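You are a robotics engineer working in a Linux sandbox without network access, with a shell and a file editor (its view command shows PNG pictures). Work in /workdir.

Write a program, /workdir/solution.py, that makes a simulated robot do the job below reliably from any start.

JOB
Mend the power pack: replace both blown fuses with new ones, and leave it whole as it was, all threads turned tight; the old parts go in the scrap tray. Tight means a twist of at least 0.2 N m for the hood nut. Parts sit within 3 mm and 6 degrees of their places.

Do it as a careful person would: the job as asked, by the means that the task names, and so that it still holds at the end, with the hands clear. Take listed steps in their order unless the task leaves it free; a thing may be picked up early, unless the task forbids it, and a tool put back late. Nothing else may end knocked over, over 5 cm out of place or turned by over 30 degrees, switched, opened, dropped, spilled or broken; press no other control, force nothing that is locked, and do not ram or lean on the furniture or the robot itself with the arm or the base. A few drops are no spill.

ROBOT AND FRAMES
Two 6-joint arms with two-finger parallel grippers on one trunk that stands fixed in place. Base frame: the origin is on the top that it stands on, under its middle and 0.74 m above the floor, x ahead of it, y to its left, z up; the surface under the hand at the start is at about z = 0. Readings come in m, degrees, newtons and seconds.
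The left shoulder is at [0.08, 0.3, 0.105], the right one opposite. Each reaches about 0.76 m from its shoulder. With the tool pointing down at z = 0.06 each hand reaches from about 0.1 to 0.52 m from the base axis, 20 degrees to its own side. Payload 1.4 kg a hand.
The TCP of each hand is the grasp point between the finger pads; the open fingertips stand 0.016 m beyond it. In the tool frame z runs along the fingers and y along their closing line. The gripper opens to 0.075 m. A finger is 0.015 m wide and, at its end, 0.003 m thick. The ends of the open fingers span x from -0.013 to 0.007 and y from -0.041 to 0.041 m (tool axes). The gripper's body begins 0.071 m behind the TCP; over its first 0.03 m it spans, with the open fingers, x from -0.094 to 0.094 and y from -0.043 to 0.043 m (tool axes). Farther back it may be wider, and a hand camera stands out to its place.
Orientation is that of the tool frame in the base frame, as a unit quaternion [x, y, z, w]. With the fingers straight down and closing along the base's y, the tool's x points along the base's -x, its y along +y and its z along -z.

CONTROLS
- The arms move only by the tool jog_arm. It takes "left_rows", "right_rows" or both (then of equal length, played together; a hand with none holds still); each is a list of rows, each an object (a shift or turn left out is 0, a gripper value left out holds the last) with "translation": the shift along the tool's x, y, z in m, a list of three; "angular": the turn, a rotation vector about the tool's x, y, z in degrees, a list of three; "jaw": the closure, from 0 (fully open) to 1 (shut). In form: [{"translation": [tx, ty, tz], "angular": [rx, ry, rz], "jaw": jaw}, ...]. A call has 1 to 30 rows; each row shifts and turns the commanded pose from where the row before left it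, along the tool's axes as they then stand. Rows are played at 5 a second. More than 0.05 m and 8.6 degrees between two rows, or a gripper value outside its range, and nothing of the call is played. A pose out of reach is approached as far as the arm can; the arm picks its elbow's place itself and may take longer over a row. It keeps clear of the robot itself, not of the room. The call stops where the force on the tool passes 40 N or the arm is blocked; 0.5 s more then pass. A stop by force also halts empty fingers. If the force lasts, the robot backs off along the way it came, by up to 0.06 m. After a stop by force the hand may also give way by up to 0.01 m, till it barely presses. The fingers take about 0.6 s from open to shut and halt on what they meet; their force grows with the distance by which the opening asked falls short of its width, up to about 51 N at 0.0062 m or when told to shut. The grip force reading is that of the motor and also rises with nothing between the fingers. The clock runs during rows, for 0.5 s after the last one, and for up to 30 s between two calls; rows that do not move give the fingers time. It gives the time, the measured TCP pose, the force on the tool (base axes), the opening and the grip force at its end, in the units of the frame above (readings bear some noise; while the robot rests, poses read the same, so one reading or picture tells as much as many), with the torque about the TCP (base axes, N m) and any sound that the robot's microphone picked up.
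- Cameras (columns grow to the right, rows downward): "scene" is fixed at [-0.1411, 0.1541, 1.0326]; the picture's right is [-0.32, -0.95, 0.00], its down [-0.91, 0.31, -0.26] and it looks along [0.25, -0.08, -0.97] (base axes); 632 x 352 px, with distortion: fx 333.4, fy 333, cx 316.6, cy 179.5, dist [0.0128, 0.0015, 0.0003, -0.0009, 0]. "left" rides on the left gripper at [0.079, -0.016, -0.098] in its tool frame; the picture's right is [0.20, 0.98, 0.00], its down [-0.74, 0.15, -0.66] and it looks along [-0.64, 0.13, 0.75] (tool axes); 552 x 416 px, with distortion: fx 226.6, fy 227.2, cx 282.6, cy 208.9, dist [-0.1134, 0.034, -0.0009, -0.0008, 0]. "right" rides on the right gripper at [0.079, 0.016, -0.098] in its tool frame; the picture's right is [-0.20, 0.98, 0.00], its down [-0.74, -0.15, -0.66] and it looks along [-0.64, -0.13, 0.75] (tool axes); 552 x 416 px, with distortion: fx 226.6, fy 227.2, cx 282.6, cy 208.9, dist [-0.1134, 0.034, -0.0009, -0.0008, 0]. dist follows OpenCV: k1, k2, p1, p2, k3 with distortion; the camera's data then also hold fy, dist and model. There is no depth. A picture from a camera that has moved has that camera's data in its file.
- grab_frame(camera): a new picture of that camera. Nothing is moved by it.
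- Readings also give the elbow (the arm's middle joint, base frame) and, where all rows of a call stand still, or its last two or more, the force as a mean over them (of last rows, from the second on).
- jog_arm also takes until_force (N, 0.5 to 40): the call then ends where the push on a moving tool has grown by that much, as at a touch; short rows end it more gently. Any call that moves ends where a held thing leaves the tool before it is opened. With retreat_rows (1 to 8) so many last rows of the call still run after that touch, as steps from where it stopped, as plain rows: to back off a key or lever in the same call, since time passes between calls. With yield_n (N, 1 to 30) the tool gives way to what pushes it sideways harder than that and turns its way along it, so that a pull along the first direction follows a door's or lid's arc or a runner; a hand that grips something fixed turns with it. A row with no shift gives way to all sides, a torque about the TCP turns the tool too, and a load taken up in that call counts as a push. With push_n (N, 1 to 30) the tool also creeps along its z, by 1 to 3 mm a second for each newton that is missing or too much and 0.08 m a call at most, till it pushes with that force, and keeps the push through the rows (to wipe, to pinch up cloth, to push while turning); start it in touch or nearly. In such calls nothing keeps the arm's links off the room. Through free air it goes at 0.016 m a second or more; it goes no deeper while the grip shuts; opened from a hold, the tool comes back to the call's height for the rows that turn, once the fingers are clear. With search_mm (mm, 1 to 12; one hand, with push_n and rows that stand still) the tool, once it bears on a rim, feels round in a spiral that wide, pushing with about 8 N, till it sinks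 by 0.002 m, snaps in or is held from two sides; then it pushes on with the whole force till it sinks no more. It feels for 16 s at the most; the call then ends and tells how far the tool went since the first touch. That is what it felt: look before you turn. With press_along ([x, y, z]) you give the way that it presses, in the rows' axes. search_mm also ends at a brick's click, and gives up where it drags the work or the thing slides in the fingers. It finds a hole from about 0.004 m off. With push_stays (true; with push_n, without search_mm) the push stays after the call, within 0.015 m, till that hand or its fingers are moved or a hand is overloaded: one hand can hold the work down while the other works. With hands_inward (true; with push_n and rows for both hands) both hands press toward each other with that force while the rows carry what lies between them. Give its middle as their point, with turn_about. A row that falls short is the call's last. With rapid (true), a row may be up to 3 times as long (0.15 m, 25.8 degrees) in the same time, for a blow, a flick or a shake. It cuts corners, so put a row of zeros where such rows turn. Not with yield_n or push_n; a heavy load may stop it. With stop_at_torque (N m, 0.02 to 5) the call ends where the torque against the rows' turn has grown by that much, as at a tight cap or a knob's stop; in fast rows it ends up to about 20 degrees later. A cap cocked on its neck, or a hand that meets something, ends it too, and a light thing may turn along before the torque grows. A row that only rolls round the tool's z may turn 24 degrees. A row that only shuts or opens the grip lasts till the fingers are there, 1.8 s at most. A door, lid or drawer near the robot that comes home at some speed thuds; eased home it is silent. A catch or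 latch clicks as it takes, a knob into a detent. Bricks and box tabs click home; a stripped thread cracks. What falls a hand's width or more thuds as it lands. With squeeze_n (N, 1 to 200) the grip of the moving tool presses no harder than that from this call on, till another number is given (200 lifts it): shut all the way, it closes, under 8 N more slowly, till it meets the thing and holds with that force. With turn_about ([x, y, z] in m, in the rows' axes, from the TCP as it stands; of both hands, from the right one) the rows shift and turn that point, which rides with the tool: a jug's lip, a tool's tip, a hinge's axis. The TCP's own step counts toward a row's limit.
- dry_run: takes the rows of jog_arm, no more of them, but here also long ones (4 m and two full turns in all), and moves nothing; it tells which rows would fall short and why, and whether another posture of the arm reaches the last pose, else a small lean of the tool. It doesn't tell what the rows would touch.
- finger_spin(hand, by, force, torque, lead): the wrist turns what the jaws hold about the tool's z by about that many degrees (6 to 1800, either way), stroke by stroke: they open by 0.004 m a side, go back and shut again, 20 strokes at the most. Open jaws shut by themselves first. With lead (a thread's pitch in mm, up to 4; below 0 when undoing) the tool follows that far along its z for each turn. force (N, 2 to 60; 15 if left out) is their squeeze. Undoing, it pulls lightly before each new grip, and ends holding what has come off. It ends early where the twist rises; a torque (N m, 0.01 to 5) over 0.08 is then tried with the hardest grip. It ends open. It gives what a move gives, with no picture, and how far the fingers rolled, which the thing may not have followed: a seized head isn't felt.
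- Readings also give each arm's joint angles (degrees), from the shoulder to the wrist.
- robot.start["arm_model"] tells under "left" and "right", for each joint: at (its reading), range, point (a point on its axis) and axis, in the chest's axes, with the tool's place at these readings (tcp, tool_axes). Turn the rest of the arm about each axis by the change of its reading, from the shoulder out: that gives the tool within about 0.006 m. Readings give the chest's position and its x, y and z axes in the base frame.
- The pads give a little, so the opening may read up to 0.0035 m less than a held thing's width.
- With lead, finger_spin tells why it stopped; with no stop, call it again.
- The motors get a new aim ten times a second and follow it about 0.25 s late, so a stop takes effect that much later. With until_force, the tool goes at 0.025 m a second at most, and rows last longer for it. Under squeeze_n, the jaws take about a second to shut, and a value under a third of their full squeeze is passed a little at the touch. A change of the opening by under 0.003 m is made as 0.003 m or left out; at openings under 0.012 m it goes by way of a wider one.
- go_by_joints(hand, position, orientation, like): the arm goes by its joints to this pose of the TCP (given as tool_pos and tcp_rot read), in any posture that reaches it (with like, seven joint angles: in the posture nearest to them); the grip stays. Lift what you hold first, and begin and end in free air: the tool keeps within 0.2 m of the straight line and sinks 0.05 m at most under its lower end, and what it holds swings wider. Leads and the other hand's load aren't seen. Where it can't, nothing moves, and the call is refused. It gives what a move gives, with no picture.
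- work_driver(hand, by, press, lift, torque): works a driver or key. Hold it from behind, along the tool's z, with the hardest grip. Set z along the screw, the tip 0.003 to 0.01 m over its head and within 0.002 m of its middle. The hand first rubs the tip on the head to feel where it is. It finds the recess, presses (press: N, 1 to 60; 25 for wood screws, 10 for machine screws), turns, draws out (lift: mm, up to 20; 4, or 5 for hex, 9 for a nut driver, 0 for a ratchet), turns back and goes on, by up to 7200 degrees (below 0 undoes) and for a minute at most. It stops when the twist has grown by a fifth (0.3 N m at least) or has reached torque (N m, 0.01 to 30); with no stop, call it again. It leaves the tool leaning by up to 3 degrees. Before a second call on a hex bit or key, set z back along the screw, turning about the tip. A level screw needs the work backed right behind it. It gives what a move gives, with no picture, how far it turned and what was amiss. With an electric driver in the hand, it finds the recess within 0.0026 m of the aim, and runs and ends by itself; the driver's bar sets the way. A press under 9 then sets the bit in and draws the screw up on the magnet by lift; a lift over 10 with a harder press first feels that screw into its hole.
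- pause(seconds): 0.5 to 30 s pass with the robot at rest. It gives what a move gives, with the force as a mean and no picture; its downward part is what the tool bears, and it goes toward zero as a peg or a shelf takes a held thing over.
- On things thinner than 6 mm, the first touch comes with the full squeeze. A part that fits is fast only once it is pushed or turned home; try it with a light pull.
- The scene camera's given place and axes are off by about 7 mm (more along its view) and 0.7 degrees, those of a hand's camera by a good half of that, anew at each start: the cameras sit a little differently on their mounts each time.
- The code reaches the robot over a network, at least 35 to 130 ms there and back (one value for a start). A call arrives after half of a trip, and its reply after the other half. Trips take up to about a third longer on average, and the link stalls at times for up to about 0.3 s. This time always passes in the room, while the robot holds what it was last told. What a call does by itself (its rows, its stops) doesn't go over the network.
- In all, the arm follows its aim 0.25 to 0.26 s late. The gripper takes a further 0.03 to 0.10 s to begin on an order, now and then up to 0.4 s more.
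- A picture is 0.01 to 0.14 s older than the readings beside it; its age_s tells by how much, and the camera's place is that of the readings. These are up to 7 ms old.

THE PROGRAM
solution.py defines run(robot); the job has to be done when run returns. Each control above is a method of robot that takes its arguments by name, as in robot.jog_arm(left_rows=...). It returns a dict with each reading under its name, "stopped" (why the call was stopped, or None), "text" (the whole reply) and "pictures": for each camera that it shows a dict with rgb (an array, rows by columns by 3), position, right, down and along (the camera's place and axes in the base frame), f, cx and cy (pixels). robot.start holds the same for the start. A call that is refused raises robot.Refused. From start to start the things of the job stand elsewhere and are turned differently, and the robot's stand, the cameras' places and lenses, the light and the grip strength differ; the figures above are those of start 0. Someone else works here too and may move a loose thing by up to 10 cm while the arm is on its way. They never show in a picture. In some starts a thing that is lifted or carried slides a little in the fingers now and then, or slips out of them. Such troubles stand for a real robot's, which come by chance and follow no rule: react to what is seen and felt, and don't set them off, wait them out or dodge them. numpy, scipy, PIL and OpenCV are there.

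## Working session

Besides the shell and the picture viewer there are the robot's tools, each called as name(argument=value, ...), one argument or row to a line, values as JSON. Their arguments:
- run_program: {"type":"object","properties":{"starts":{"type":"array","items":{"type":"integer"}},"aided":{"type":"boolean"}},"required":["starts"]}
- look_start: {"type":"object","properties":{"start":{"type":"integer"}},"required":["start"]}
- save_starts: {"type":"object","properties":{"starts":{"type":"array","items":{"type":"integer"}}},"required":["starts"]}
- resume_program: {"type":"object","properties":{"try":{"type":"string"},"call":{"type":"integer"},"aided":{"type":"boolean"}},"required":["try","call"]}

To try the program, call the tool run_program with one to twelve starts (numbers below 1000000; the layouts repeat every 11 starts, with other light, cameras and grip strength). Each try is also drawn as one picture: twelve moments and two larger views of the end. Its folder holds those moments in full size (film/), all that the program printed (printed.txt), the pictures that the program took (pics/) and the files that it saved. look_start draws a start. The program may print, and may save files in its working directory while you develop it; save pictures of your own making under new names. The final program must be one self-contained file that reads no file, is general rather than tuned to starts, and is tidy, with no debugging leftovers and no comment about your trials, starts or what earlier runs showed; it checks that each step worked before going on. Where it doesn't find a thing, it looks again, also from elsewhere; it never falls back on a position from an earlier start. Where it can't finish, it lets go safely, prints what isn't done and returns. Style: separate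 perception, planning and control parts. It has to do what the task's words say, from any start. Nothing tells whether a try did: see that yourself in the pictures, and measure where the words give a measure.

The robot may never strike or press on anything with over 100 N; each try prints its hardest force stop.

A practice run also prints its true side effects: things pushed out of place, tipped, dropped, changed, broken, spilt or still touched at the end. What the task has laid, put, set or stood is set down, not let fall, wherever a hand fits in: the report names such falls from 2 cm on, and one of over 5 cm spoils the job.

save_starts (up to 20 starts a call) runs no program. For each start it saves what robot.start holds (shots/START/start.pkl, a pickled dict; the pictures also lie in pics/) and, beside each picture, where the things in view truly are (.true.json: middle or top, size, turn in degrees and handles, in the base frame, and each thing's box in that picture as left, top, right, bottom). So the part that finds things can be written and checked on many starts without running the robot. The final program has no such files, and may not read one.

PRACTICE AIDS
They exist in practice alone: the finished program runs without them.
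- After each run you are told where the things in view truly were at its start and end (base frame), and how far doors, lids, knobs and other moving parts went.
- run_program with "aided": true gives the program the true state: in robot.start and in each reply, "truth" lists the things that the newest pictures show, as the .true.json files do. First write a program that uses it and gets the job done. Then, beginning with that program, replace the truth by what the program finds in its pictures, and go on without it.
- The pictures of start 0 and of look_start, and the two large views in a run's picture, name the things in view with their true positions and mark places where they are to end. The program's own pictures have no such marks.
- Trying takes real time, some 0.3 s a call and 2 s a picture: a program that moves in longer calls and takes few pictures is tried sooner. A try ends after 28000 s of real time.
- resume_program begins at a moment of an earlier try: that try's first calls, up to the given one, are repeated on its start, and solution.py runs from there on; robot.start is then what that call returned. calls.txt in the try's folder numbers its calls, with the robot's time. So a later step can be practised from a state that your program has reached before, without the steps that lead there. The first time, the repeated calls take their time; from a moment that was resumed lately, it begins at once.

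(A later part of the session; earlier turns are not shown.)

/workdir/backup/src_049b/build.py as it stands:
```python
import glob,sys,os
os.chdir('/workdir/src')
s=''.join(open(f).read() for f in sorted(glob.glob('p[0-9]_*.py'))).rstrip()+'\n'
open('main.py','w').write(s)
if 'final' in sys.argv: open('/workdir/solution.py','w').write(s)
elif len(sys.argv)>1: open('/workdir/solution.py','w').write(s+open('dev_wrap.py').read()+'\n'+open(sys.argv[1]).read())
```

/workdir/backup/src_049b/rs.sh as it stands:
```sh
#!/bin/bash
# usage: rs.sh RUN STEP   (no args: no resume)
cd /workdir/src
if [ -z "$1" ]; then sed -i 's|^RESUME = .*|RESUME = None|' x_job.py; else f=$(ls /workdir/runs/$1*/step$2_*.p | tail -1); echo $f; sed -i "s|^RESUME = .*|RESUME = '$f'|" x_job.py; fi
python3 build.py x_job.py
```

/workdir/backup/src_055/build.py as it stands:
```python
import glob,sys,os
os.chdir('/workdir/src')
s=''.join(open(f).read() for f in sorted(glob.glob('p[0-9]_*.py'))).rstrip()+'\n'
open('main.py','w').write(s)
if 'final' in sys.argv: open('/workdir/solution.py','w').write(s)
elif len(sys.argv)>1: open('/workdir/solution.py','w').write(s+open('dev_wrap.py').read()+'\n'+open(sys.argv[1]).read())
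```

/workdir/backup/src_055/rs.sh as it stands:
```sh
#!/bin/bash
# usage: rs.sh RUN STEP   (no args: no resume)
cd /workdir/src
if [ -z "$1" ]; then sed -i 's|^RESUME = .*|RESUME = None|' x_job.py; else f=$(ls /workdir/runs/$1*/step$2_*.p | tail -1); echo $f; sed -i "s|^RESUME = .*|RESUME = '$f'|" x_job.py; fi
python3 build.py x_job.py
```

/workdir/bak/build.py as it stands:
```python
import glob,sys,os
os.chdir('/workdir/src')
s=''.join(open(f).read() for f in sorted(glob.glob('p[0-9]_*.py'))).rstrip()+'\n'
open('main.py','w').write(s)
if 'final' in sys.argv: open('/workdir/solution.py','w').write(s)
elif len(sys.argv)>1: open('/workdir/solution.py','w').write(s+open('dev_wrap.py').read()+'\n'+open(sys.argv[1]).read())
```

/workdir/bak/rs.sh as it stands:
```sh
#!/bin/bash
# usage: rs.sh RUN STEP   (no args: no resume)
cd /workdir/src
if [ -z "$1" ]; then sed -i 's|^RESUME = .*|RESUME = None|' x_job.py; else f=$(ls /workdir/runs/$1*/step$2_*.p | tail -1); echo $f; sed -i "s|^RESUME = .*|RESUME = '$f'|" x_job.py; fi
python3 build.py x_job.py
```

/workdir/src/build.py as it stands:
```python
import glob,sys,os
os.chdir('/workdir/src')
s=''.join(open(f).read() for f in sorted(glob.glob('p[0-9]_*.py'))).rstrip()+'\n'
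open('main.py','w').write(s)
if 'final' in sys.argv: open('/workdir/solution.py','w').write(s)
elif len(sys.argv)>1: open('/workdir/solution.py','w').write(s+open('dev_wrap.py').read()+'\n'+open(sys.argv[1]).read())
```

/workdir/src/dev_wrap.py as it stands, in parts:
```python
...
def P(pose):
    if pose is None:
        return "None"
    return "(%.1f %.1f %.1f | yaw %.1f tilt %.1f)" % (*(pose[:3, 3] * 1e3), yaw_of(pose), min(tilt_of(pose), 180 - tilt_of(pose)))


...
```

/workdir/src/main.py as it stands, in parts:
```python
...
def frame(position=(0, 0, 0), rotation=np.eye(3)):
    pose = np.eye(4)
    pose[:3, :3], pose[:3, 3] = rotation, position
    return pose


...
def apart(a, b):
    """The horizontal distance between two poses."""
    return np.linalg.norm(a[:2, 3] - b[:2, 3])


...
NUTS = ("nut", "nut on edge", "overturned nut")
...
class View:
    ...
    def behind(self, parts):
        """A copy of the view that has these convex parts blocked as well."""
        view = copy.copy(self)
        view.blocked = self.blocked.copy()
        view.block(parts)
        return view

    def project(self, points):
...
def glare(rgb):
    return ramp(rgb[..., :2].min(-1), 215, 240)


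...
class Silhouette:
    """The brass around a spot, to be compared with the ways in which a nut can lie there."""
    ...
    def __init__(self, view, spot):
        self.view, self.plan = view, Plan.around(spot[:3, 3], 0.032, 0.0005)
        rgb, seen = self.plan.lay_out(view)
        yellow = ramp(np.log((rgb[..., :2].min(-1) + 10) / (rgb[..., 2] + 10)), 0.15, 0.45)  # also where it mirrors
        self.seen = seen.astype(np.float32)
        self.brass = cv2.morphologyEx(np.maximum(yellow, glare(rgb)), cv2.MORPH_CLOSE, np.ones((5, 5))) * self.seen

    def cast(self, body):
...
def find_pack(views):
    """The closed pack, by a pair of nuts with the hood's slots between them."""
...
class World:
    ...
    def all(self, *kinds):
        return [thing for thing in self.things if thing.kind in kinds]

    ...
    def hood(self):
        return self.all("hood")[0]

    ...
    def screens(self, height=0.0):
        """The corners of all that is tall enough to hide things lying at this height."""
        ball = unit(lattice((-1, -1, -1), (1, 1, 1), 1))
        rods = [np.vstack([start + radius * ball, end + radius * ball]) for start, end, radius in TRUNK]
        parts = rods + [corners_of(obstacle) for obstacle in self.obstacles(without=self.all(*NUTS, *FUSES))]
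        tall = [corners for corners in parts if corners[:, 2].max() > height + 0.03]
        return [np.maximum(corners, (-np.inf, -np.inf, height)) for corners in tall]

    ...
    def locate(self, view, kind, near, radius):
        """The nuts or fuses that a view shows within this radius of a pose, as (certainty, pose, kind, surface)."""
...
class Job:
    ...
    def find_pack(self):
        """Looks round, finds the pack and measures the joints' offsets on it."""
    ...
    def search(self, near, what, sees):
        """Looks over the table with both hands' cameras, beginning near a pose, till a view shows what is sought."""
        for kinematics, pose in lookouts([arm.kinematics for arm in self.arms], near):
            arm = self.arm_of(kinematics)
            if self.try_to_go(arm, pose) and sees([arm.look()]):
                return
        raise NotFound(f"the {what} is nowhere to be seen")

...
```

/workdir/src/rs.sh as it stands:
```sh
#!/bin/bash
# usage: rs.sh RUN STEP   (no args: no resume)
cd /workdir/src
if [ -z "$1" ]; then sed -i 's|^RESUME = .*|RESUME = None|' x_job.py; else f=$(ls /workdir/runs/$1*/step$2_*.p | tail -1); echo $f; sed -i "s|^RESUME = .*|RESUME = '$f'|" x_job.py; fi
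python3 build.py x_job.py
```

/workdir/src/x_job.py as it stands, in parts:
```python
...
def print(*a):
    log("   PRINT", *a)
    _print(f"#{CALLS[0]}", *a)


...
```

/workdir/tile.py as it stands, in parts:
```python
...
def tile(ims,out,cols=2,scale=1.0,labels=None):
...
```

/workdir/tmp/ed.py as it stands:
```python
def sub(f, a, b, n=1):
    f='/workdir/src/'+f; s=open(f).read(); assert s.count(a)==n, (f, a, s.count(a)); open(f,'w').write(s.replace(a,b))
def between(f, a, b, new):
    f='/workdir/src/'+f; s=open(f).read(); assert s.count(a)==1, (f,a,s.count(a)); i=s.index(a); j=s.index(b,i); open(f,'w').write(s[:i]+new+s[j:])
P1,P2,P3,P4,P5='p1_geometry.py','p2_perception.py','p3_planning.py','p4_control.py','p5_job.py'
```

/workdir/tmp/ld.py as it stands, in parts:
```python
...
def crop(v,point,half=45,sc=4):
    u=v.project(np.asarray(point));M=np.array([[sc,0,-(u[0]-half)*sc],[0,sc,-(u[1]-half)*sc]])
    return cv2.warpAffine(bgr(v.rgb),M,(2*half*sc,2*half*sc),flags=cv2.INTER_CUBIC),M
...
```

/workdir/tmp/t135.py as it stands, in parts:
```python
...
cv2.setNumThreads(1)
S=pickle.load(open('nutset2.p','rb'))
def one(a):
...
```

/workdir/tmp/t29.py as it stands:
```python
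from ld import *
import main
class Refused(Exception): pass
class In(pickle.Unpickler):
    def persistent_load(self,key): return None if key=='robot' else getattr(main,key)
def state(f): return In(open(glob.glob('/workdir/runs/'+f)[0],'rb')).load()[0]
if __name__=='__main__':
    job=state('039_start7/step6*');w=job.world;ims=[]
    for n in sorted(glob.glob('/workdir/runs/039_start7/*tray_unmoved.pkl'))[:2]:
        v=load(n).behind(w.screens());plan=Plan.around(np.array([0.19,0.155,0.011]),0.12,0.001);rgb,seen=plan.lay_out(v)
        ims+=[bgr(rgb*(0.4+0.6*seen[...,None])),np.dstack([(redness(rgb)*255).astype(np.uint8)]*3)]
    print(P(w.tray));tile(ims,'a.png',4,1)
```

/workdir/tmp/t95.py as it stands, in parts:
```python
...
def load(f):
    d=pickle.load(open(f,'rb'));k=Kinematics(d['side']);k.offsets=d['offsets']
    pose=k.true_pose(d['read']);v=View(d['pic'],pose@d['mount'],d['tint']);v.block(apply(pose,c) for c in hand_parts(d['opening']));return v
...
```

```bash
cd /workdir/tmp; cat > t140.py <<'EOF'
from t29 import *
from multiprocessing import Pool
cv2.setNumThreads(1)
def stepfile(run,n):
    fs=[(int(os.path.basename(f).split('_')[1][:-2]),int(os.path.basename(f).split('_')[0][4:]),f) for f in glob.glob(run+'/step*_*.p')]
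    fs=[x for x in fs if x[0]<=n and x[1]>=3]
    return max(fs)[2] if fs else None
def one(f):
    run=os.path.dirname(f);n=int(os.path.basename(f).split('_')[0])
    sf=stepfile(run,n)
    if sf is None: return None
    try: w=In(open(sf,'rb')).load()[0].world
    except Exception as e: return None
    v=load(f);t0=time.process_time()
    out=[(c,p,k,su) for c,p,k,su in w.locate(v,'nut',v.pose,0.28) if c>0.3]
    return f,out,[(t['name'],np.array(t['centre']),t['tilt']) for t in v.truth if 'centre' in t and 'nut' in t['name']],time.process_time()-t0,v.eye,w.pack,[ (t.place,t.pose) for t in w.all(*NUTS)]
if __name__=='__main__':
    fs=[]
    for run in sorted(glob.glob('/workdir/runs/04[89]_*')+glob.glob('/workdir/runs/05[36]_*')):
        g=sorted(glob.glob(run+'/*search.pkl'));fs+=g[::max(1,len(g)//14)]
    print(len(fs))
    R=[r for r in Pool(2).map(one,fs,4) if r]
    pickle.dump(R,open('t140.p','wb'));print(len(R),np.mean([r[3] for r in R]),np.max([r[3] for r in R]))
EOF
time python3 t140.py
cat > t141.py <<'EOF'
from t29 import *
R=pickle.load(open('t140.p','rb'))
n=0
for f,out,T,dt,eye,pack,known in R:
    seen=[]
    for c,p,k,su in sorted(out,key=lambda x:-x[0]):
        if c<0.42: continue
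        def off(q):
            s=p[:3,3]-eye;return np.linalg.norm((eye+s*(q[2]-eye[2])/s[2]-q)[:2])
        if any(off(t[1])<0.03 for t in T): continue
        if any(apart(p,q)<0.02 for q in seen): continue
        seen.append(p);n+=1
        print(f[14:],'%.2f'%c,k,su,P(p),'known' if any(pl and off(q[:3,3])<0.02 for pl,q in known) else '')
print(n)
EOF
python3 t141.py | tail -70
```

```text
132
132 1.019998844409091 2.8291658090000027
053_start66/440_r_search.pkl 0.44 nut on edge board (108.2 -58.8 59.0 | yaw -104.0 tilt 0.0) 
053_start66/673_l_search.pkl 0.50 nut table (370.8 154.0 7.0 | yaw 0.0 tilt 0.0) 
053_start66/673_l_search.pkl 0.46 nut on edge table (385.9 207.9 13.0 | yaw 160.0 tilt 0.0) 
053_start66/721_l_search.pkl 0.46 nut on edge table (392.3 201.8 13.0 | yaw 160.0 tilt 0.0) 
053_start67/246_l_search.pkl 0.64 nut on edge board (111.0 -47.9 59.0 | yaw -104.0 tilt 0.0) 
053_start67/476_l_search.pkl 0.43 nut on edge board (112.8 -58.7 59.0 | yaw 0.0 tilt 0.0) 
053_start67/556_r_search.pkl 0.49 overturned nut board (117.8 -38.2 53.0 | yaw 0.0 tilt 0.0) 
053_start67/556_r_search.pkl 0.45 nut on edge board (110.4 -70.8 59.0 | yaw 48.0 tilt 0.0) 
053_start67/730_l_search.pkl 0.48 nut on edge board (111.8 -59.3 59.0 | yaw 0.0 tilt 0.0) 
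053_start67/810_r_search.pkl 0.53 nut on edge board (110.8 -51.6 59.0 | yaw 32.0 tilt 0.0) 
053_start67/810_r_search.pkl 0.52 nut on edge board (117.9 3.9 59.0 | yaw -96.0 tilt 0.0) 
053_start69/410_l_search.pkl 0.55 nut on edge board (102.1 -52.0 59.0 | yaw -96.0 tilt 0.0) 
053_start69/419_l_search.pkl 0.54 nut on edge board (101.7 -51.6 59.0 | yaw -96.0 tilt 0.0) 
053_start69/426_l_search.pkl 0.54 nut on edge board (101.4 -51.8 59.0 | yaw -96.0 tilt 0.0) 
053_start69/433_l_search.pkl 0.54 nut on edge board (102.3 -51.7 59.0 | yaw -96.0 tilt 0.0) 
053_start69/440_l_search.pkl 0.56 nut on edge board (101.7 -51.5 59.0 | yaw -96.0 tilt 0.0) 
053_start69/450_l_search.pkl 0.56 nut on edge board (101.8 -51.5 59.0 | yaw -96.0 tilt 0.0) 
053_start73/289_l_search.pkl 0.51 nut on edge board (99.0 -54.8 59.0 | yaw -96.0 tilt 0.0) 
053_start73/296_l_search.pkl 0.50 nut on edge board (98.8 -54.3 59.0 | yaw -96.0 tilt 0.0) 
053_start73/319_l_search.pkl 0.53 nut on edge board (99.4 -54.7 59.0 | yaw -96.0 tilt 0.0) 
053_start73/333_l_search.pkl 0.48 nut on edge board (98.8 -55.0 59.0 | yaw -96.0 tilt 0.0) 
053_start73/523_r_search.pkl 0.50 nut on edge board (100.8 -54.8 59.0 | yaw 128.0 tilt 0.0) 
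053_start74/440_r_search.pkl 0.52 nut on edge board (104.1 -56.5 59.0 | yaw 64.0 tilt 0.0) 
053_start75/504_r_search.pkl 0.48 nut on edge board (108.2 -59.0 59.0 | yaw 56.0 tilt 0.0) 
053_start75/571_r_search.pkl 0.59 nut on edge board (110.0 -55.2 59.0 | yaw 128.0 tilt 0.0) 
053_start75/655_r_search.pkl 0.52 nut on edge board (108.7 -57.5 59.0 | yaw 32.0 tilt 0.0) 
053_start75/729_r_search.pkl 0.50 nut on edge board (108.9 -59.7 59.0 | yaw 56.0 tilt 0.0) 
053_start75/811_r_search.pkl 0.49 nut on edge board (110.2 -59.7 59.0 | yaw 128.0 tilt 0.0) 
053_start75/902_r_search.pkl 0.54 nut on edge board (108.7 -58.8 59.0 | yaw 56.0 tilt 0.0) 
053_start75/928_r_search.pkl 0.47 nut on edge board (106.2 -50.9 59.0 | yaw 120.0 tilt 0.0) 
053_start75/969_r_search.pkl 0.53 nut on edge board (110.7 -55.9 59.0 | yaw 136.0 tilt 0.0) 
053_start76/510_r_search.pkl 0.43 nut on edge board (111.6 -13.4 59.0 | yaw 40.0 tilt 0.0) 
053_start76/510_r_search.pkl 0.42 nut on edge table (-77.5 -43.5 13.0 | yaw -48.0 tilt 0.0) 
053_start76/513_r_search.pkl 0.56 nut on edge board (115.2 -52.8 59.0 | yaw -144.0 tilt 0.0) 
34
real	1m13.349s
user	2m23.356s
sys	0m0.409s
```

```bash
cd /workdir/tmp; cat > t142.py <<'EOF'
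from t140 import *
def two(f):
    run=os.path.dirname(f);n=int(os.path.basename(f).split('_')[0])
    sf=stepfile(run,max(n,70))
    if sf is None: return None
    try: job=In(open(sf,'rb')).load()[0];w=job.world
    except Exception as e: return None
    if w.hood.place!='pack': return None
    v=load(f,{a.side:a.kinematics.offsets for a in job.arms});t0=time.process_time()
    out=[(c,p,k,su) for c,p,k,su in w.locate(v,'nut',v.pose,0.28) if c>0.3]
    return f,out,[(t['name'],np.array(t['centre']),t['tilt']) for t in v.truth if 'centre' in t and 'nut' in t['name']],time.process_time()-t0,v.eye,w.pack,[ (t.place,t.pose) for t in w.all(*NUTS)]
if __name__=='__main__':
    fs=[]
    for run in sorted(glob.glob('/workdir/runs/049_*')+glob.glob('/workdir/runs/05[36]_*')):
        fs+=sorted(glob.glob(run+'/*find_pack.pkl'))[:16:2]
        for f in sorted(glob.glob(run+'/*search.pkl')):
            sf=stepfile(run,int(os.path.basename(f).split('_')[0]))
            if sf and int(os.path.basename(sf).split('_')[0][4:]) in (3,4,11,12): fs.append(f)
    print(len(fs))
    R=[r for r in Pool(2).map(two,fs,4) if r]
    pickle.dump(R,open('t140.p','wb'));print(len(R),np.mean([r[3] for r in R]),np.max([r[3] for r in R]))
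EOF
time python3 t142.py; python3 t141.py | tail -50
```

```text
309
309 0.859022834216828 3.301961202000001
049_start60/041_r_find_pack.pkl 0.66 nut on edge table (322.0 -88.8 13.0 | yaw 88.0 tilt 0.0) 
049_start60/041_r_find_pack.pkl 0.56 nut on edge table (-54.9 -239.9 13.0 | yaw -56.0 tilt 0.0) 
049_start60/041_r_find_pack.pkl 0.43 nut on edge table (-62.5 -62.0 13.0 | yaw 0.0 tilt 0.0) 
049_start63/009_l_find_pack.pkl 0.60 overturned nut table (320.5 105.5 7.0 | yaw 0.0 tilt 0.0) 
049_start63/009_l_find_pack.pkl 0.49 nut on edge table (317.3 163.0 13.0 | yaw 168.0 tilt 0.0) 
049_start63/009_l_find_pack.pkl 0.46 nut on edge table (316.6 132.4 13.0 | yaw 168.0 tilt 0.0) 
053_start66/009_l_find_pack.pkl 0.52 nut on edge table (353.6 99.0 13.0 | yaw 144.0 tilt 0.0) 
053_start66/009_l_find_pack.pkl 0.47 nut on edge table (389.0 207.5 13.0 | yaw 160.0 tilt 0.0) 
053_start66/009_l_find_pack.pkl 0.43 nut on edge table (361.0 121.9 13.0 | yaw 160.0 tilt 0.0) 
053_start66/009_l_find_pack.pkl 0.43 nut on edge table (373.6 160.3 13.0 | yaw 160.0 tilt 0.0) 
10
real	2m26.122s
user	4m47.366s
sys	0m0.583s
```

```bash
cd /workdir/tmp; cat > t143.py <<'EOF'
from t140 import *
ims=[]
for f,pts in (('049_start60/041_r_find_pack',[(0.322,-0.0888,0.013),(-0.055,-0.24,0.013)]),('049_start63/009_l_find_pack',[(0.3205,0.1055,0.007)]),('053_start66/009_l_find_pack',[(0.3536,0.099,0.013)]),('053_start66/673_l_search',[(0.3708,0.154,0.007)]),('053_start72/192_r_close_in',[])):
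    f='/workdir/runs/'+f+'.pkl';job=In(open(stepfile(os.path.dirname(f),max(70,int(os.path.basename(f)[:3]))),'rb')).load()[0];w=job.world
    v=load(f,{a.side:a.kinematics.offsets for a in job.arms});u=v.behind(w.screens())
    im=bgr(v.rgb*(1-0.3*u.blocked[...,None]))
    for p in pts: cv2.circle(im,tuple(int(x) for x in v.project(np.array(p))),14,(0,0,255),1)
    ims.append(im);print(P(w.leaflet),[(t['name'],t['centre'],t['tilt']) for t in v.truth if 'centre' in t and ('nut' in t['name'] or 'leaf' in t['name'])])
tile(ims,'a.png',3,1)
EOF
python3 t143.py
```

```text
(355.0 -72.0 0.0 | yaw -72.0 tilt 0.0) [('hood nut', [0.135, 0.012, 0.097], 0), ('hood nut', [0.135, -0.132, 0.097], 0), ('power pack leaflet', [0.433, -0.06, 0.133], 0)]
(331.0 -48.0 0.0 | yaw -90.0 tilt 0.0) [('hood nut', [0.135, 0.012, 0.097], 0), ('hood nut', [0.135, -0.132, 0.097], 0), ('power pack leaflet', [0.427, -0.035, 0.133], 0)]
(343.0 12.0 0.0 | yaw -108.0 tilt 0.0) [('hood nut', [0.135, 0.012, 0.097], 0), ('hood nut', [0.135, -0.132, 0.097], 0), ('power pack leaflet', [0.43, -0.016, 0.133], 0)]
(343.0 12.0 0.0 | yaw -108.0 tilt 0.0) [('hood nut', [0.262, 0.036, 0.007], 0), ('hood nut', [0.202, -0.241, 0.007], 0), ('power pack leaflet', [0.43, -0.016, 0.133], 0)]
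(367.0 -48.0 0.0 | yaw -78.0 tilt 0.0) [('hood nut', [0.257, 0.027, 0.007], 0), ('hood nut', [0.229, -0.142, 0.007], 0), ('power pack leaflet', [0.454, -0.019, 0.133], 0)]
```

View /workdir/tmp/a.png

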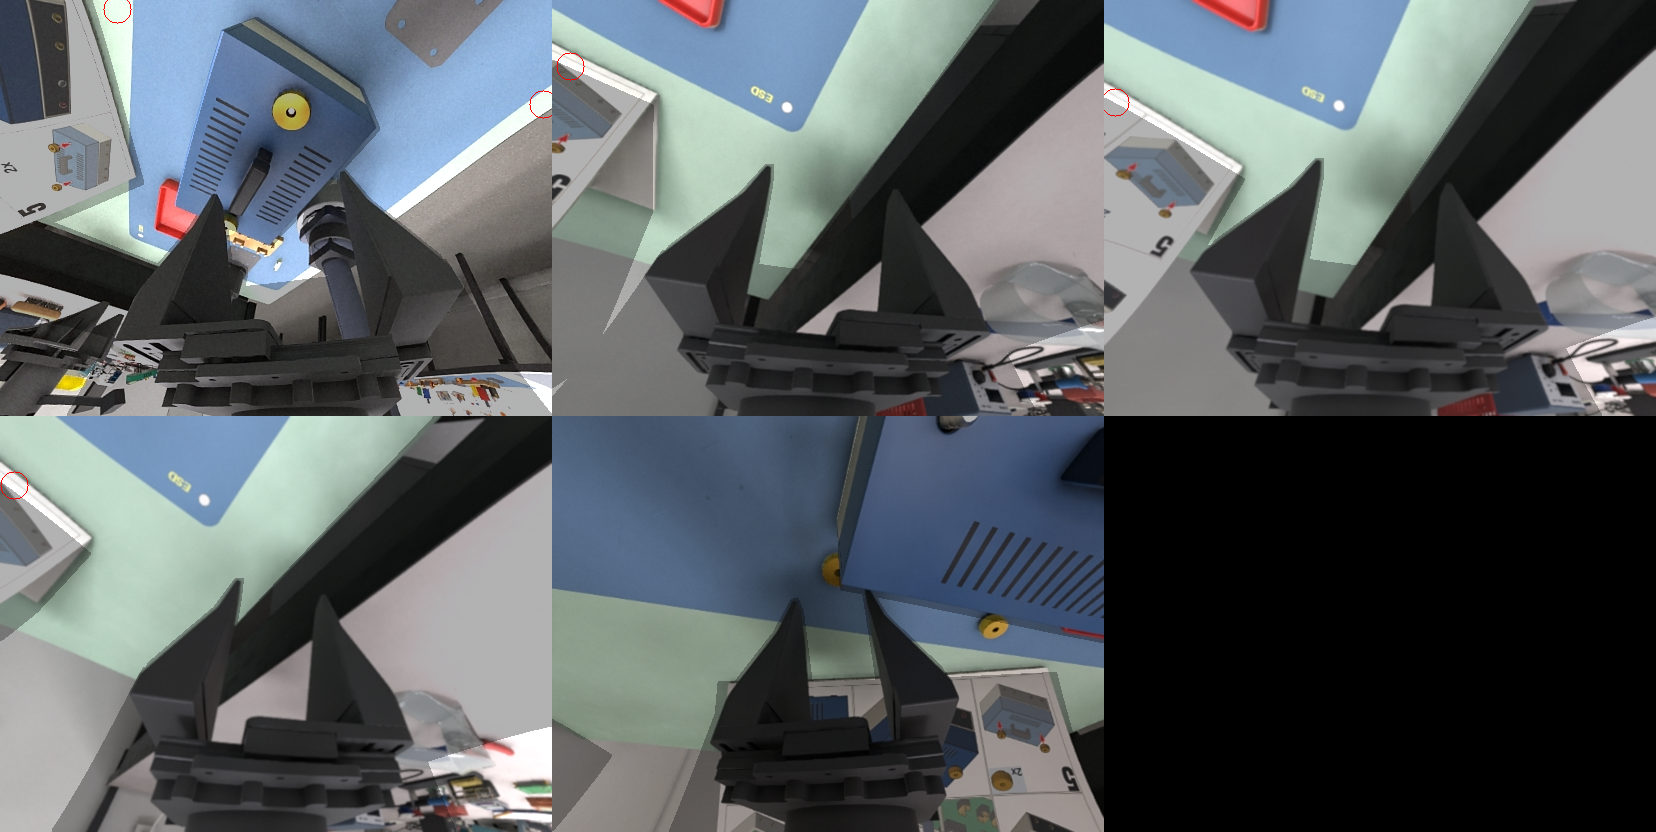

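```bash
cd /workdir/src; PYTHONPATH=/workdir/tmp python3 - <<'EOF'
from ed import *
sub(P2,'''        self.seen = seen.astype(np.float32)
        self.brass = cv2.morphologyEx(np.maximum(yellow, glare(rgb)), cv2.MORPH_CLOSE, np.ones((5, 5))) * self.seen
''','''        shine = glare(rgb) * cv2.dilate(cv2.blur(yellow, (3, 3)), np.ones((31, 31)))
        self.seen = seen.astype(np.float32)
        self.brass = cv2.morphologyEx(np.maximum(yellow, shine), cv2.MORPH_CLOSE, np.ones((5, 5))) * self.seen
''',1)
EOF
python3 build.py; cd ../tmp; python3 t135.py; cat > t144.py <<'EOF'
from t142 import *
R=[r for r in map(two,['/workdir/runs/'+f+'.pkl' for f in ('049_start60/041_r_find_pack','049_start63/009_l_find_pack','053_start66/009_l_find_pack')]) if r]
pickle.dump(R,open('t140.p','wb'))
EOF
python3 t144.py; python3 t141.py
```

```text
none ['048_start53/662_l_set_down.pkl', '049_start64/342_l_set_down.pkl', '049_start64/345_l_close_in.pkl', '049_start64/348_l_close_in.pkl', '049_start64/351_l_close_in.pkl', '049_start65/297_l_close_in.pkl', '049_start65/300_l_close_in.pkl', '049_start65/304_l_close_in.pkl', '049_start65/307_l_close_in.pkl', '049_start65/310_l_close_in.pkl', '053_start68/194_r_search.pkl']
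time 0.3214231618044622
053_start66/491_r_search.pkl nut th10 d0.26 nut 0.41 own 0.41
053_start69/286_r_set_down.pkl nut on edge th71 d0.16 nut 0.67 own 0.64
053_start72/192_r_close_in.pkl nut th29 d0.18 nut on edge 0.55 own 0.29
053_start72/200_r_close_in.pkl nut th4 d0.18 overturned nut 0.39 own 0.39
[ 1.    4.    7.62 63.  ] [0.0003 0.0007 0.0013 0.0022]
nut [0.2856 0.754  0.8436 0.9458 0.9849]
nut on edge [0.5719 0.5811 0.5865 0.6432 0.8508]
overturned nut [0.6681 0.7226 0.8903 0.9269 0.9842]
0
```

```bash
cd /workdir/tmp; cat > t145.py <<'EOF'
from t29 import *
S=pickle.load(open('nutset2.p','rb'))
ims=[]
for f,c,t in S:
    if any(k in f for k in ('053_start66/491','053_start72/200','049_start64/345','049_start65/300','048_start53/662','053_start68/194')):
        v=load(f);im,M=crop(v,c,30,4);cv2.putText(im,f[14:29],(2,12),0,0.4,(0,0,255));ims.append(im)
        s=Silhouette(v,frame(c));ims.append(cv2.resize(np.dstack([(s.brass*255).astype(np.uint8)]*3),(240,240)));u=v.project(c).astype(int);print(f[14:],c,t,u,v.rgb[np.clip(u[1]+5,0,415),np.clip(u[0]+5,0,551)])
tile(ims,'a.png',6,1)
EOF
python3 t145.py
```

```text
048_start53/662_l_set_down.pkl [-0.019 -0.12   0.007] 0 [427 266] [25.6581 27.     29.5636]
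049_start64/345_l_close_in.pkl [-0.02  -0.122  0.007] 0 [435 256] [ 82.      85.778  103.2877]
049_start65/300_l_close_in.pkl [-0.02  -0.125  0.007] 0 [438 229] [34.     35.0903 36.3314]
053_start66/491_r_search.pkl [ 0.202 -0.241  0.007] 0 [228  59] [255. 255. 255.]
053_start68/194_r_search.pkl [ 0.089 -0.164  0.013] 90 [218  88] [107.2571 141.     190.3249]
053_start72/200_r_close_in.pkl [0.257 0.027 0.007] 0 [510  89] [114.8397 105.      91.8431]
053_start72/200_r_close_in.pkl [ 0.229 -0.142  0.007] 0 [292 162] [94.1479 90.     87.7153]
```

View /workdir/tmp/a.png

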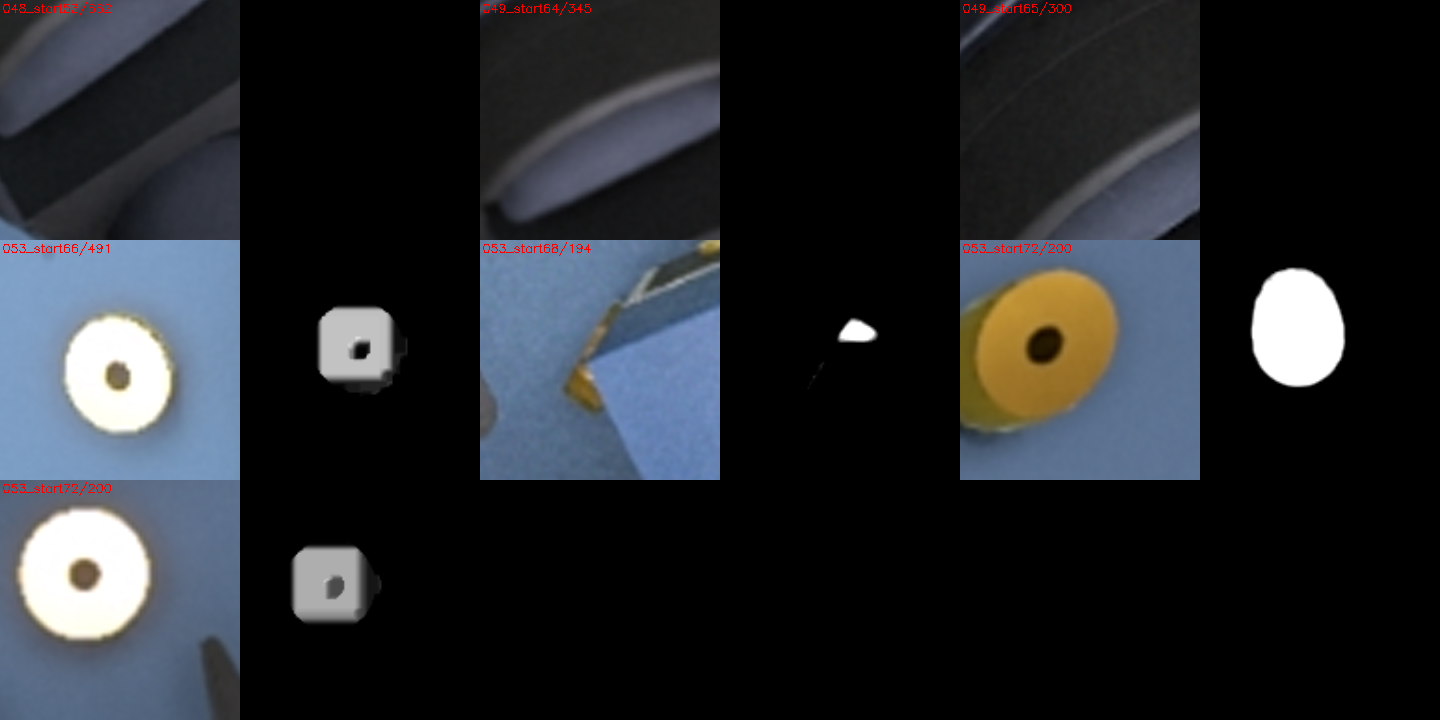

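```bash
cd /workdir/src; PYTHONPATH=/workdir/tmp python3 - <<'EOF'
from ed import *
sub(P2,'''        shine = glare(rgb) * cv2.dilate(cv2.blur(yellow, (3, 3)), np.ones((31, 31)))
''','''        shine = glare(rgb) * (cv2.dilate(cv2.blur(yellow, (3, 3)), np.ones((55, 55))) > 0.25)
''',1)
EOF
python3 build.py; cd ../tmp; python3 t135.py | cut -c1-200; python3 t144.py; python3 t141.py
```

```text
none ['048_start53/662_l_set_down.pkl', '049_start64/342_l_set_down.pkl', '049_start64/345_l_close_in.pkl', '049_start64/348_l_close_in.pkl', '049_start64/351_l_close_in.pkl', '049_start65/297_l_close
time 0.32308421934645637
053_start69/286_r_set_down.pkl nut on edge th71 d0.16 nut 0.67 own 0.64
053_start72/192_r_close_in.pkl nut th29 d0.18 nut on edge 0.55 own 0.29
[ 1.    4.    7.62 63.  ] [0.0003 0.0007 0.0013 0.0022]
nut [0.2856 0.79   0.8439 0.9459 0.9865]
nut on edge [0.5719 0.5811 0.5865 0.6432 0.8508]
overturned nut [0.6681 0.7908 0.8903 0.9269 0.9842]
0
```

```bash
cd /workdir; src/rs.sh 056_start130 11
```

```text
/workdir/runs/056_start130/step11_430.p
```

resume_program(
  try="056_start130",
  call=430,
  aided=true,
)

```text
start 130: the program ran to its end; ended at 1053 s after 274 calls; force stops 0; side effects: none; picture: runs/057_start130/film.png
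truly, at the start (base frame, m): power pack hood middle [0.135, -0.06, 0.082], turned -90.0 degrees; new fuse middle [-0.024, 0.161, 0.005], turned 96.0 degrees; new fuse middle [-0.045, 0.121, 0.005], turned -61.0 degrees; hood nut middle [0.135, 0.012, 0.097], turned -90.0 degrees; hood nut middle [0.135, -0.132, 0.097], turned -90.0 degrees; scrap tray top [0.19, 0.155, 0.004], turned -90.0 degrees; power pack leaflet middle [0.416, -0.146, 0.133], turned -85.0 degrees; scrap tray middle [0.19, 0.155, 0.011], turned -90.0 degrees; power pack chassis middle [0.135, -0.06, 0.051], turned -90.0 degrees; nail brush middle [0.46, 0.62, 0.137], turned -10.0 degrees; fuse rest middle [0.063, 0.155, 0.011], turned -86.0 degrees; safety goggles middle [0.3, 0.66, 0.157], turned -75.0 degrees; cross screwdriver middle [0.62, 0.64, 0.135], turned -70.0 degrees
truly, at the end (base frame, m): power pack hood middle [0.135, -0.06, 0.082], turned -90.0 degrees; hood nut middle [0.135, 0.012, 0.097], turned -147.0 degrees; hood nut middle [0.135, -0.132, 0.097], turned -26.0 degrees; blown fuse middle [0.187, 0.183, 0.009], turned -90.0 degrees; blown fuse middle [0.195, 0.135, 0.009], turned 0.0 degrees; scrap tray top [0.19, 0.155, 0.004], turned -90.0 degrees; scrap tray middle [0.19, 0.155, 0.011], turned -90.0 degrees; power pack leaflet middle [0.416, -0.146, 0.133], turned -85.0 degrees; safety goggles middle [0.3, 0.66, 0.157], turned -75.0 degrees; fuse rest middle [0.063, 0.155, 0.011], turned -86.0 degrees; nail brush middle [0.46, 0.62, 0.137], turned -10.0 degrees; power pack chassis middle [0.135, -0.06, 0.051], turned -90.0 degrees
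#449 Trying to screw the first nut tight: the nut slipped out of the fingers.
#704 done 704
```

```bash
cd /workdir; grep -E "sees|PRINT|approach|=====|do_up|slide" runs/057_start130/log.txt | cut -c1-190 | head -70
```

```text
===== 11 screw the first nut tight call 430
#434 l go<try_to_go<approach 8 (315.7 178.7 66.7 y-20 t0.3) lag -0.6 0.7 -1.1 / -0.1 Fz -0.2 Tz -0.05 w41.9 g0  
   approach -> ('left', Grasp(width=0.026, gap=0.008, yaw=160, lean=0, roll=0.0, offset=0.0)) 0.36s
   sees nut True table (316.2 180.3 7.0 | yaw 179.6 tilt 0.0)
   sees nut True table (316.0 180.9 7.0 | yaw 179.6 tilt 0.0)
   sees nut True table (315.0 179.9 7.0 | yaw 179.6 tilt 0.0)
   slide_of_held -> 1.0 0.19s
   PRINT Trying to screw the first nut tight: the nut slipped out of the fingers.
   sees nut True table (308.5 142.4 7.0 | yaw 159.8 tilt 0.0)
#457 l go<try_to_go<approach 10 (307.8 141.2 67.6 y20 t0.3) lag -0.1 0.9 -2.1 / 0.1 Fz -0.2 Tz -0.04 w42.0 g0  
   approach -> ('left', Grasp(width=0.026, gap=0.008, yaw=220, lean=0, roll=0.0, offset=0.0)) 0.45s
   sees overturned nut True table (307.8 139.6 7.0 | yaw 159.8 tilt 0.0)
#461 l go<try_to_go<approach 5 (327.4 156.4 61.5 y39 t29.5) lag -0.2 -0.5 -1.6 / 0.4 Fz -1.0 Tz 0.02 w42.0 g0  
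   approach -> ('left', Grasp(width=0.026, gap=0.008, yaw=240, lean=-30, roll=0.0, offset=0.0)) 0.44s
   sees overturned nut True table (306.8 140.9 7.0 | yaw 159.8 tilt 0.0)
   sees overturned nut True table (305.5 139.1 7.0 | yaw 159.8 tilt 0.0)
   sees overturned nut True table (305.7 138.5 7.0 | yaw 159.8 tilt 0.0)
   sees nut on edge True table (323.5 238.6 13.0 | yaw 32.0 tilt 0.0)
#489 l go<try_to_go<approach 13 (343.9 248.4 62.8 y30 t26.6) lag -1.3 2.1 -2.2 / 0.2 Fz -0.8 Tz -0.01 w42.0 g0  
   approach -> ('left', Grasp(width=0.026, gap=0.008, yaw=0, lean=-30, roll=0.0, offset=0.0)) 0.08s
   sees nut on edge True table (317.0 238.8 13.0 | yaw -32.0 tilt 0.0)
#493 l go<try_to_go<approach 9 (337.4 226.4 63.6 y-30 t22.1) lag -1.4 0.6 -2.9 / -0.5 Fz 0.4 Tz -0.02 w42.0 g0  
   approach -> ('left', Grasp(width=0.026, gap=0.008, yaw=0, lean=-30, roll=0.0, offset=0.0)) 0.09s
   sees nut on edge True table (319.5 240.8 13.0 | yaw -32.0 tilt 0.0)
   sees nut on edge True table (319.8 242.0 13.0 | yaw -32.0 tilt 0.0)
   sees nut on edge True table (319.3 241.0 13.0 | yaw -32.0 tilt 0.0)
   sees nut True table (361.1 231.4 7.0 | yaw -30.1 tilt 0.0)
#524 l go<try_to_go<approach 7 (358.6 231.8 66.8 y-10 t0.5) lag 1.6 -0.3 -1.3 / 0.1 Fz -0.6 Tz -0.04 w41.6 g0  
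   approach -> ('left', Grasp(width=0.026, gap=0.008, yaw=20, lean=0, roll=0.0, offset=0.0)) 0.33s
   sees nut True table (367.9 225.9 7.0 | yaw -30.1 tilt 0.0)
#528 l go<try_to_go<approach 3 (367.9 227.6 67.6 y-30 t0.6) lag -0.9 -1.3 -2.2 / -0.4 Fz 0.8 Tz 0.02 w41.6 g0  
   approach -> ('left', Grasp(width=0.026, gap=0.008, yaw=0, lean=0, roll=0.0, offset=0.0)) 0.31s
   sees nut True table (369.6 227.4 7.0 | yaw -30.1 tilt 0.0)
   sees nut True table (369.0 227.7 7.0 | yaw -30.1 tilt 0.0)
   sees nut True table (368.7 225.7 7.0 | yaw -30.1 tilt 0.0)
   slide_of_held -> 0.7 0.23s
   slide_of_held -> 0.1 0.24s
#564 l swing<stroke<do_up 9 (136.0 10.9 111.7 y170 t1.1) lag -2.7 3.4 -3.7 / -0.4 Fz 1.8 Tz 0.04 w24.6 g30  
#565 l release<regrip<do_up 1 (135.2 12.1 110.1 y170 t0.7) lag -2.0 2.2 -2.0 / -0.4 Fz -0.4 Tz 0.03 w39.6 g0  
#566 l swing<regrip<do_up 13 (131.7 14.8 115.1 y39 t0.5) lag 0.4 -0.2 0.5 / 0.3 Fz -0.5 Tz -0.01 w39.6 g0  
#567 l grip<regrip<do_up 1 (133.5 13.1 115.0 y39 t0.4) lag -1.4 1.5 0.5 / 0.2 Fz 0.2 Tz 0.03 w24.8 g31  
#568 l swing<stroke<do_up 13 (133.8 11.4 115.4 y169 t1.2) lag -1.7 3.1 -4.2 / -0.2 Fz 4.0 Tz 0.06 w24.8 g31  
#569 l release<regrip<do_up 1 (133.1 14.3 112.4 y169 t0.5) lag -1.0 0.2 -1.0 / -0.2 Fz -0.1 Tz 0.0 w39.8 g0  
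#570 l swing<regrip<do_up 13 (131.5 15.2 115.2 y39 t0.5) lag 0.6 -0.6 -0.3 / 0.1 Fz 1.0 Tz 0.01 w39.8 g0  
#571 l grip<regrip<do_up 1 (133.7 13.4 115.5 y39 t0.3) lag -1.6 1.2 -0.7 / 0.1 Fz 0.4 Tz 0.04 w25.0 g31  
#572 l swing<stroke<do_up 13 (133.2 11.6 115.7 y169 t1.1) lag -1.1 2.8 -5.1 / -0.2 Fz 4.0 Tz 0.06 w25.0 g31  
#573 l release<regrip<do_up 1 (132.2 15.4 112.0 y169 t0.2) lag -0.2 -0.9 -1.1 / 0.1 Fz -0.1 Tz -0.02 w40.0 g0  
#574 l swing<regrip<do_up 13 (132.2 16.0 114.3 y39 t0.3) lag -0.2 -1.5 0.0 / -0.1 Fz 0.2 Tz -0.02 w40.0 g0  
#575 l settle<regrip<do_up 1 (131.1 15.4 114.3 y39 t0.3) lag 0.8 -2.0 0.0 / -0.1 Fz 0.1 Tz -0.03 w40.0 g0  
#576 l grip<regrip<do_up 1 (131.9 12.3 114.2 y39 t0.6) lag 0.1 1.6 -0.1 / -0.1 Fz -0.8 Tz -0.01 w24.6 g30  
#577 l swing<stroke<do_up 13 (133.9 11.0 114.9 y169 t0.8) lag -1.8 3.6 -2.3 / -0.2 Fz 0.0 Tz 0.05 w24.6 g30  
#578 l release<regrip<do_up 1 (133.5 12.7 114.6 y169 t0.5) lag -1.4 1.9 -1.9 / -0.3 Fz 1.3 Tz -0.02 w39.6 g0  
#579 l swing<regrip<do_up 13 (131.4 16.4 114.0 y39 t0.4) lag 0.6 -1.9 -0.3 / 0.1 Fz 0.6 Tz -0.06 w39.6 g0  
#580 l settle<regrip<do_up 1 (131.0 14.5 113.7 y39 t0.2) lag 1.6 -1.1 -0.4 / 0.2 Fz -2.0 Tz -0.02 w39.6 g0  
#581 l grip<regrip<do_up 1 (133.6 13.0 113.6 y39 t0.6) lag -1.1 0.5 -0.4 / -0.2 Fz 1.0 Tz 0.02 w25.0 g30  
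#582 l swing<stroke<do_up 13 (133.6 11.3 114.3 y169 t1.1) lag -1.4 3.2 -2.4 / -0.2 Fz 3.0 Tz 0.07 w24.8 g30  
#583 l release<regrip<do_up 1 (133.4 13.0 113.9 y169 t0.7) lag -1.3 1.5 -1.9 / -0.1 Fz 0.6 Tz 0.02 w39.8 g0  
#584 l swing<regrip<do_up 13 (131.1 14.9 111.6 y39 t0.6) lag 1.0 -0.3 1.5 / 0.3 Fz -2.5 Tz -0.05 w39.8 g0  
#585 l settle<regrip<do_up 1 (132.9 14.6 112.5 y39 t0.1) lag -0.1 -0.2 1.7 / 0.1 Fz -1.1 Tz 0.02 w39.8 g0  
#586 l grip<regrip<do_up 1 (132.9 13.2 112.7 y39 t0.2) lag 0.0 1.2 1.2 / 0.1 Fz -0.6 Tz 0.0 w25.0 g30  
#587 l swing<stroke<do_up 13 (133.1 11.4 113.1 y169 t0.8) lag -1.0 3.1 -1.8 / -0.2 Fz 2.5 Tz 0.04 w25.0 g31  
#588 l release<regrip<do_up 1 (132.8 12.8 112.2 y169 t0.3) lag -0.7 1.7 -0.8 / -0.1 Fz 0.2 Tz 0.02 w40.0 g0  
#589 l swing<regrip<do_up 13 (131.7 15.9 112.1 y39 t0.6) lag 0.3 -1.4 0.4 / 0.3 Fz 0.1 Tz -0.04 w40.0 g0  
#590 l settle<regrip<do_up 1 (131.6 15.6 111.6 y39 t0.3) lag 0.7 -2.1 1.1 / 0.2 Fz -0.4 Tz 0.0 w40.0 g0  
#591 l grip<regrip<do_up 1 (133.8 13.6 111.8 y40 t0.5) lag -1.4 0.5 0.7 / -0.2 Fz 0.5 Tz -0.04 w24.4 g30  
#592 l swing<stroke<do_up 13 (133.6 11.8 112.1 y169 t0.8) lag -1.5 2.7 -1.5 / -0.0 Fz 1.2 Tz 0.04 w24.4 g31  
#593 l release<regrip<do_up 1 (132.4 11.3 112.1 y169 t0.8) lag -0.3 3.2 -1.5 / 0.2 Fz 0.5 Tz -0.01 w40.4 g0  
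#594 l swing<regrip<do_up 13 (131.2 16.5 110.6 y39 t0.6) lag 0.8 -1.9 1.3 / 0.3 Fz 0.6 Tz -0.03 w40.4 g0  
#595 l settle<regrip<do_up 1 (132.4 16.4 110.8 y39 t0.3) lag 0.3 -2.9 2.0 / 0.3 Fz -0.6 Tz 0.02 w40.4 g0  
#596 l settle<regrip<do_up 1 (131.6 15.2 111.9 y39 t0.0) lag 0.8 -1.7 1.2 / 0.5 Fz -0.3 Tz -0.02 w40.4 g0  
```

```bash
cd /workdir/src; ./rs.sh; python3 build.py; python3 /workdir/tmp/unused.py; awk 'length>120' main.py; python3 build.py final; cd ..; cmp solution.py src/main.py; wc solution.py; rm -rf backup/src_058; cp -r src backup/src_058; grep -n "open(\|pickle\|truth\|log(" solution.py | grep -v "np.log" | head
```

```text
unused: ['run']
attrs []
undefined set()
  2393  14021 116801 solution.py
```

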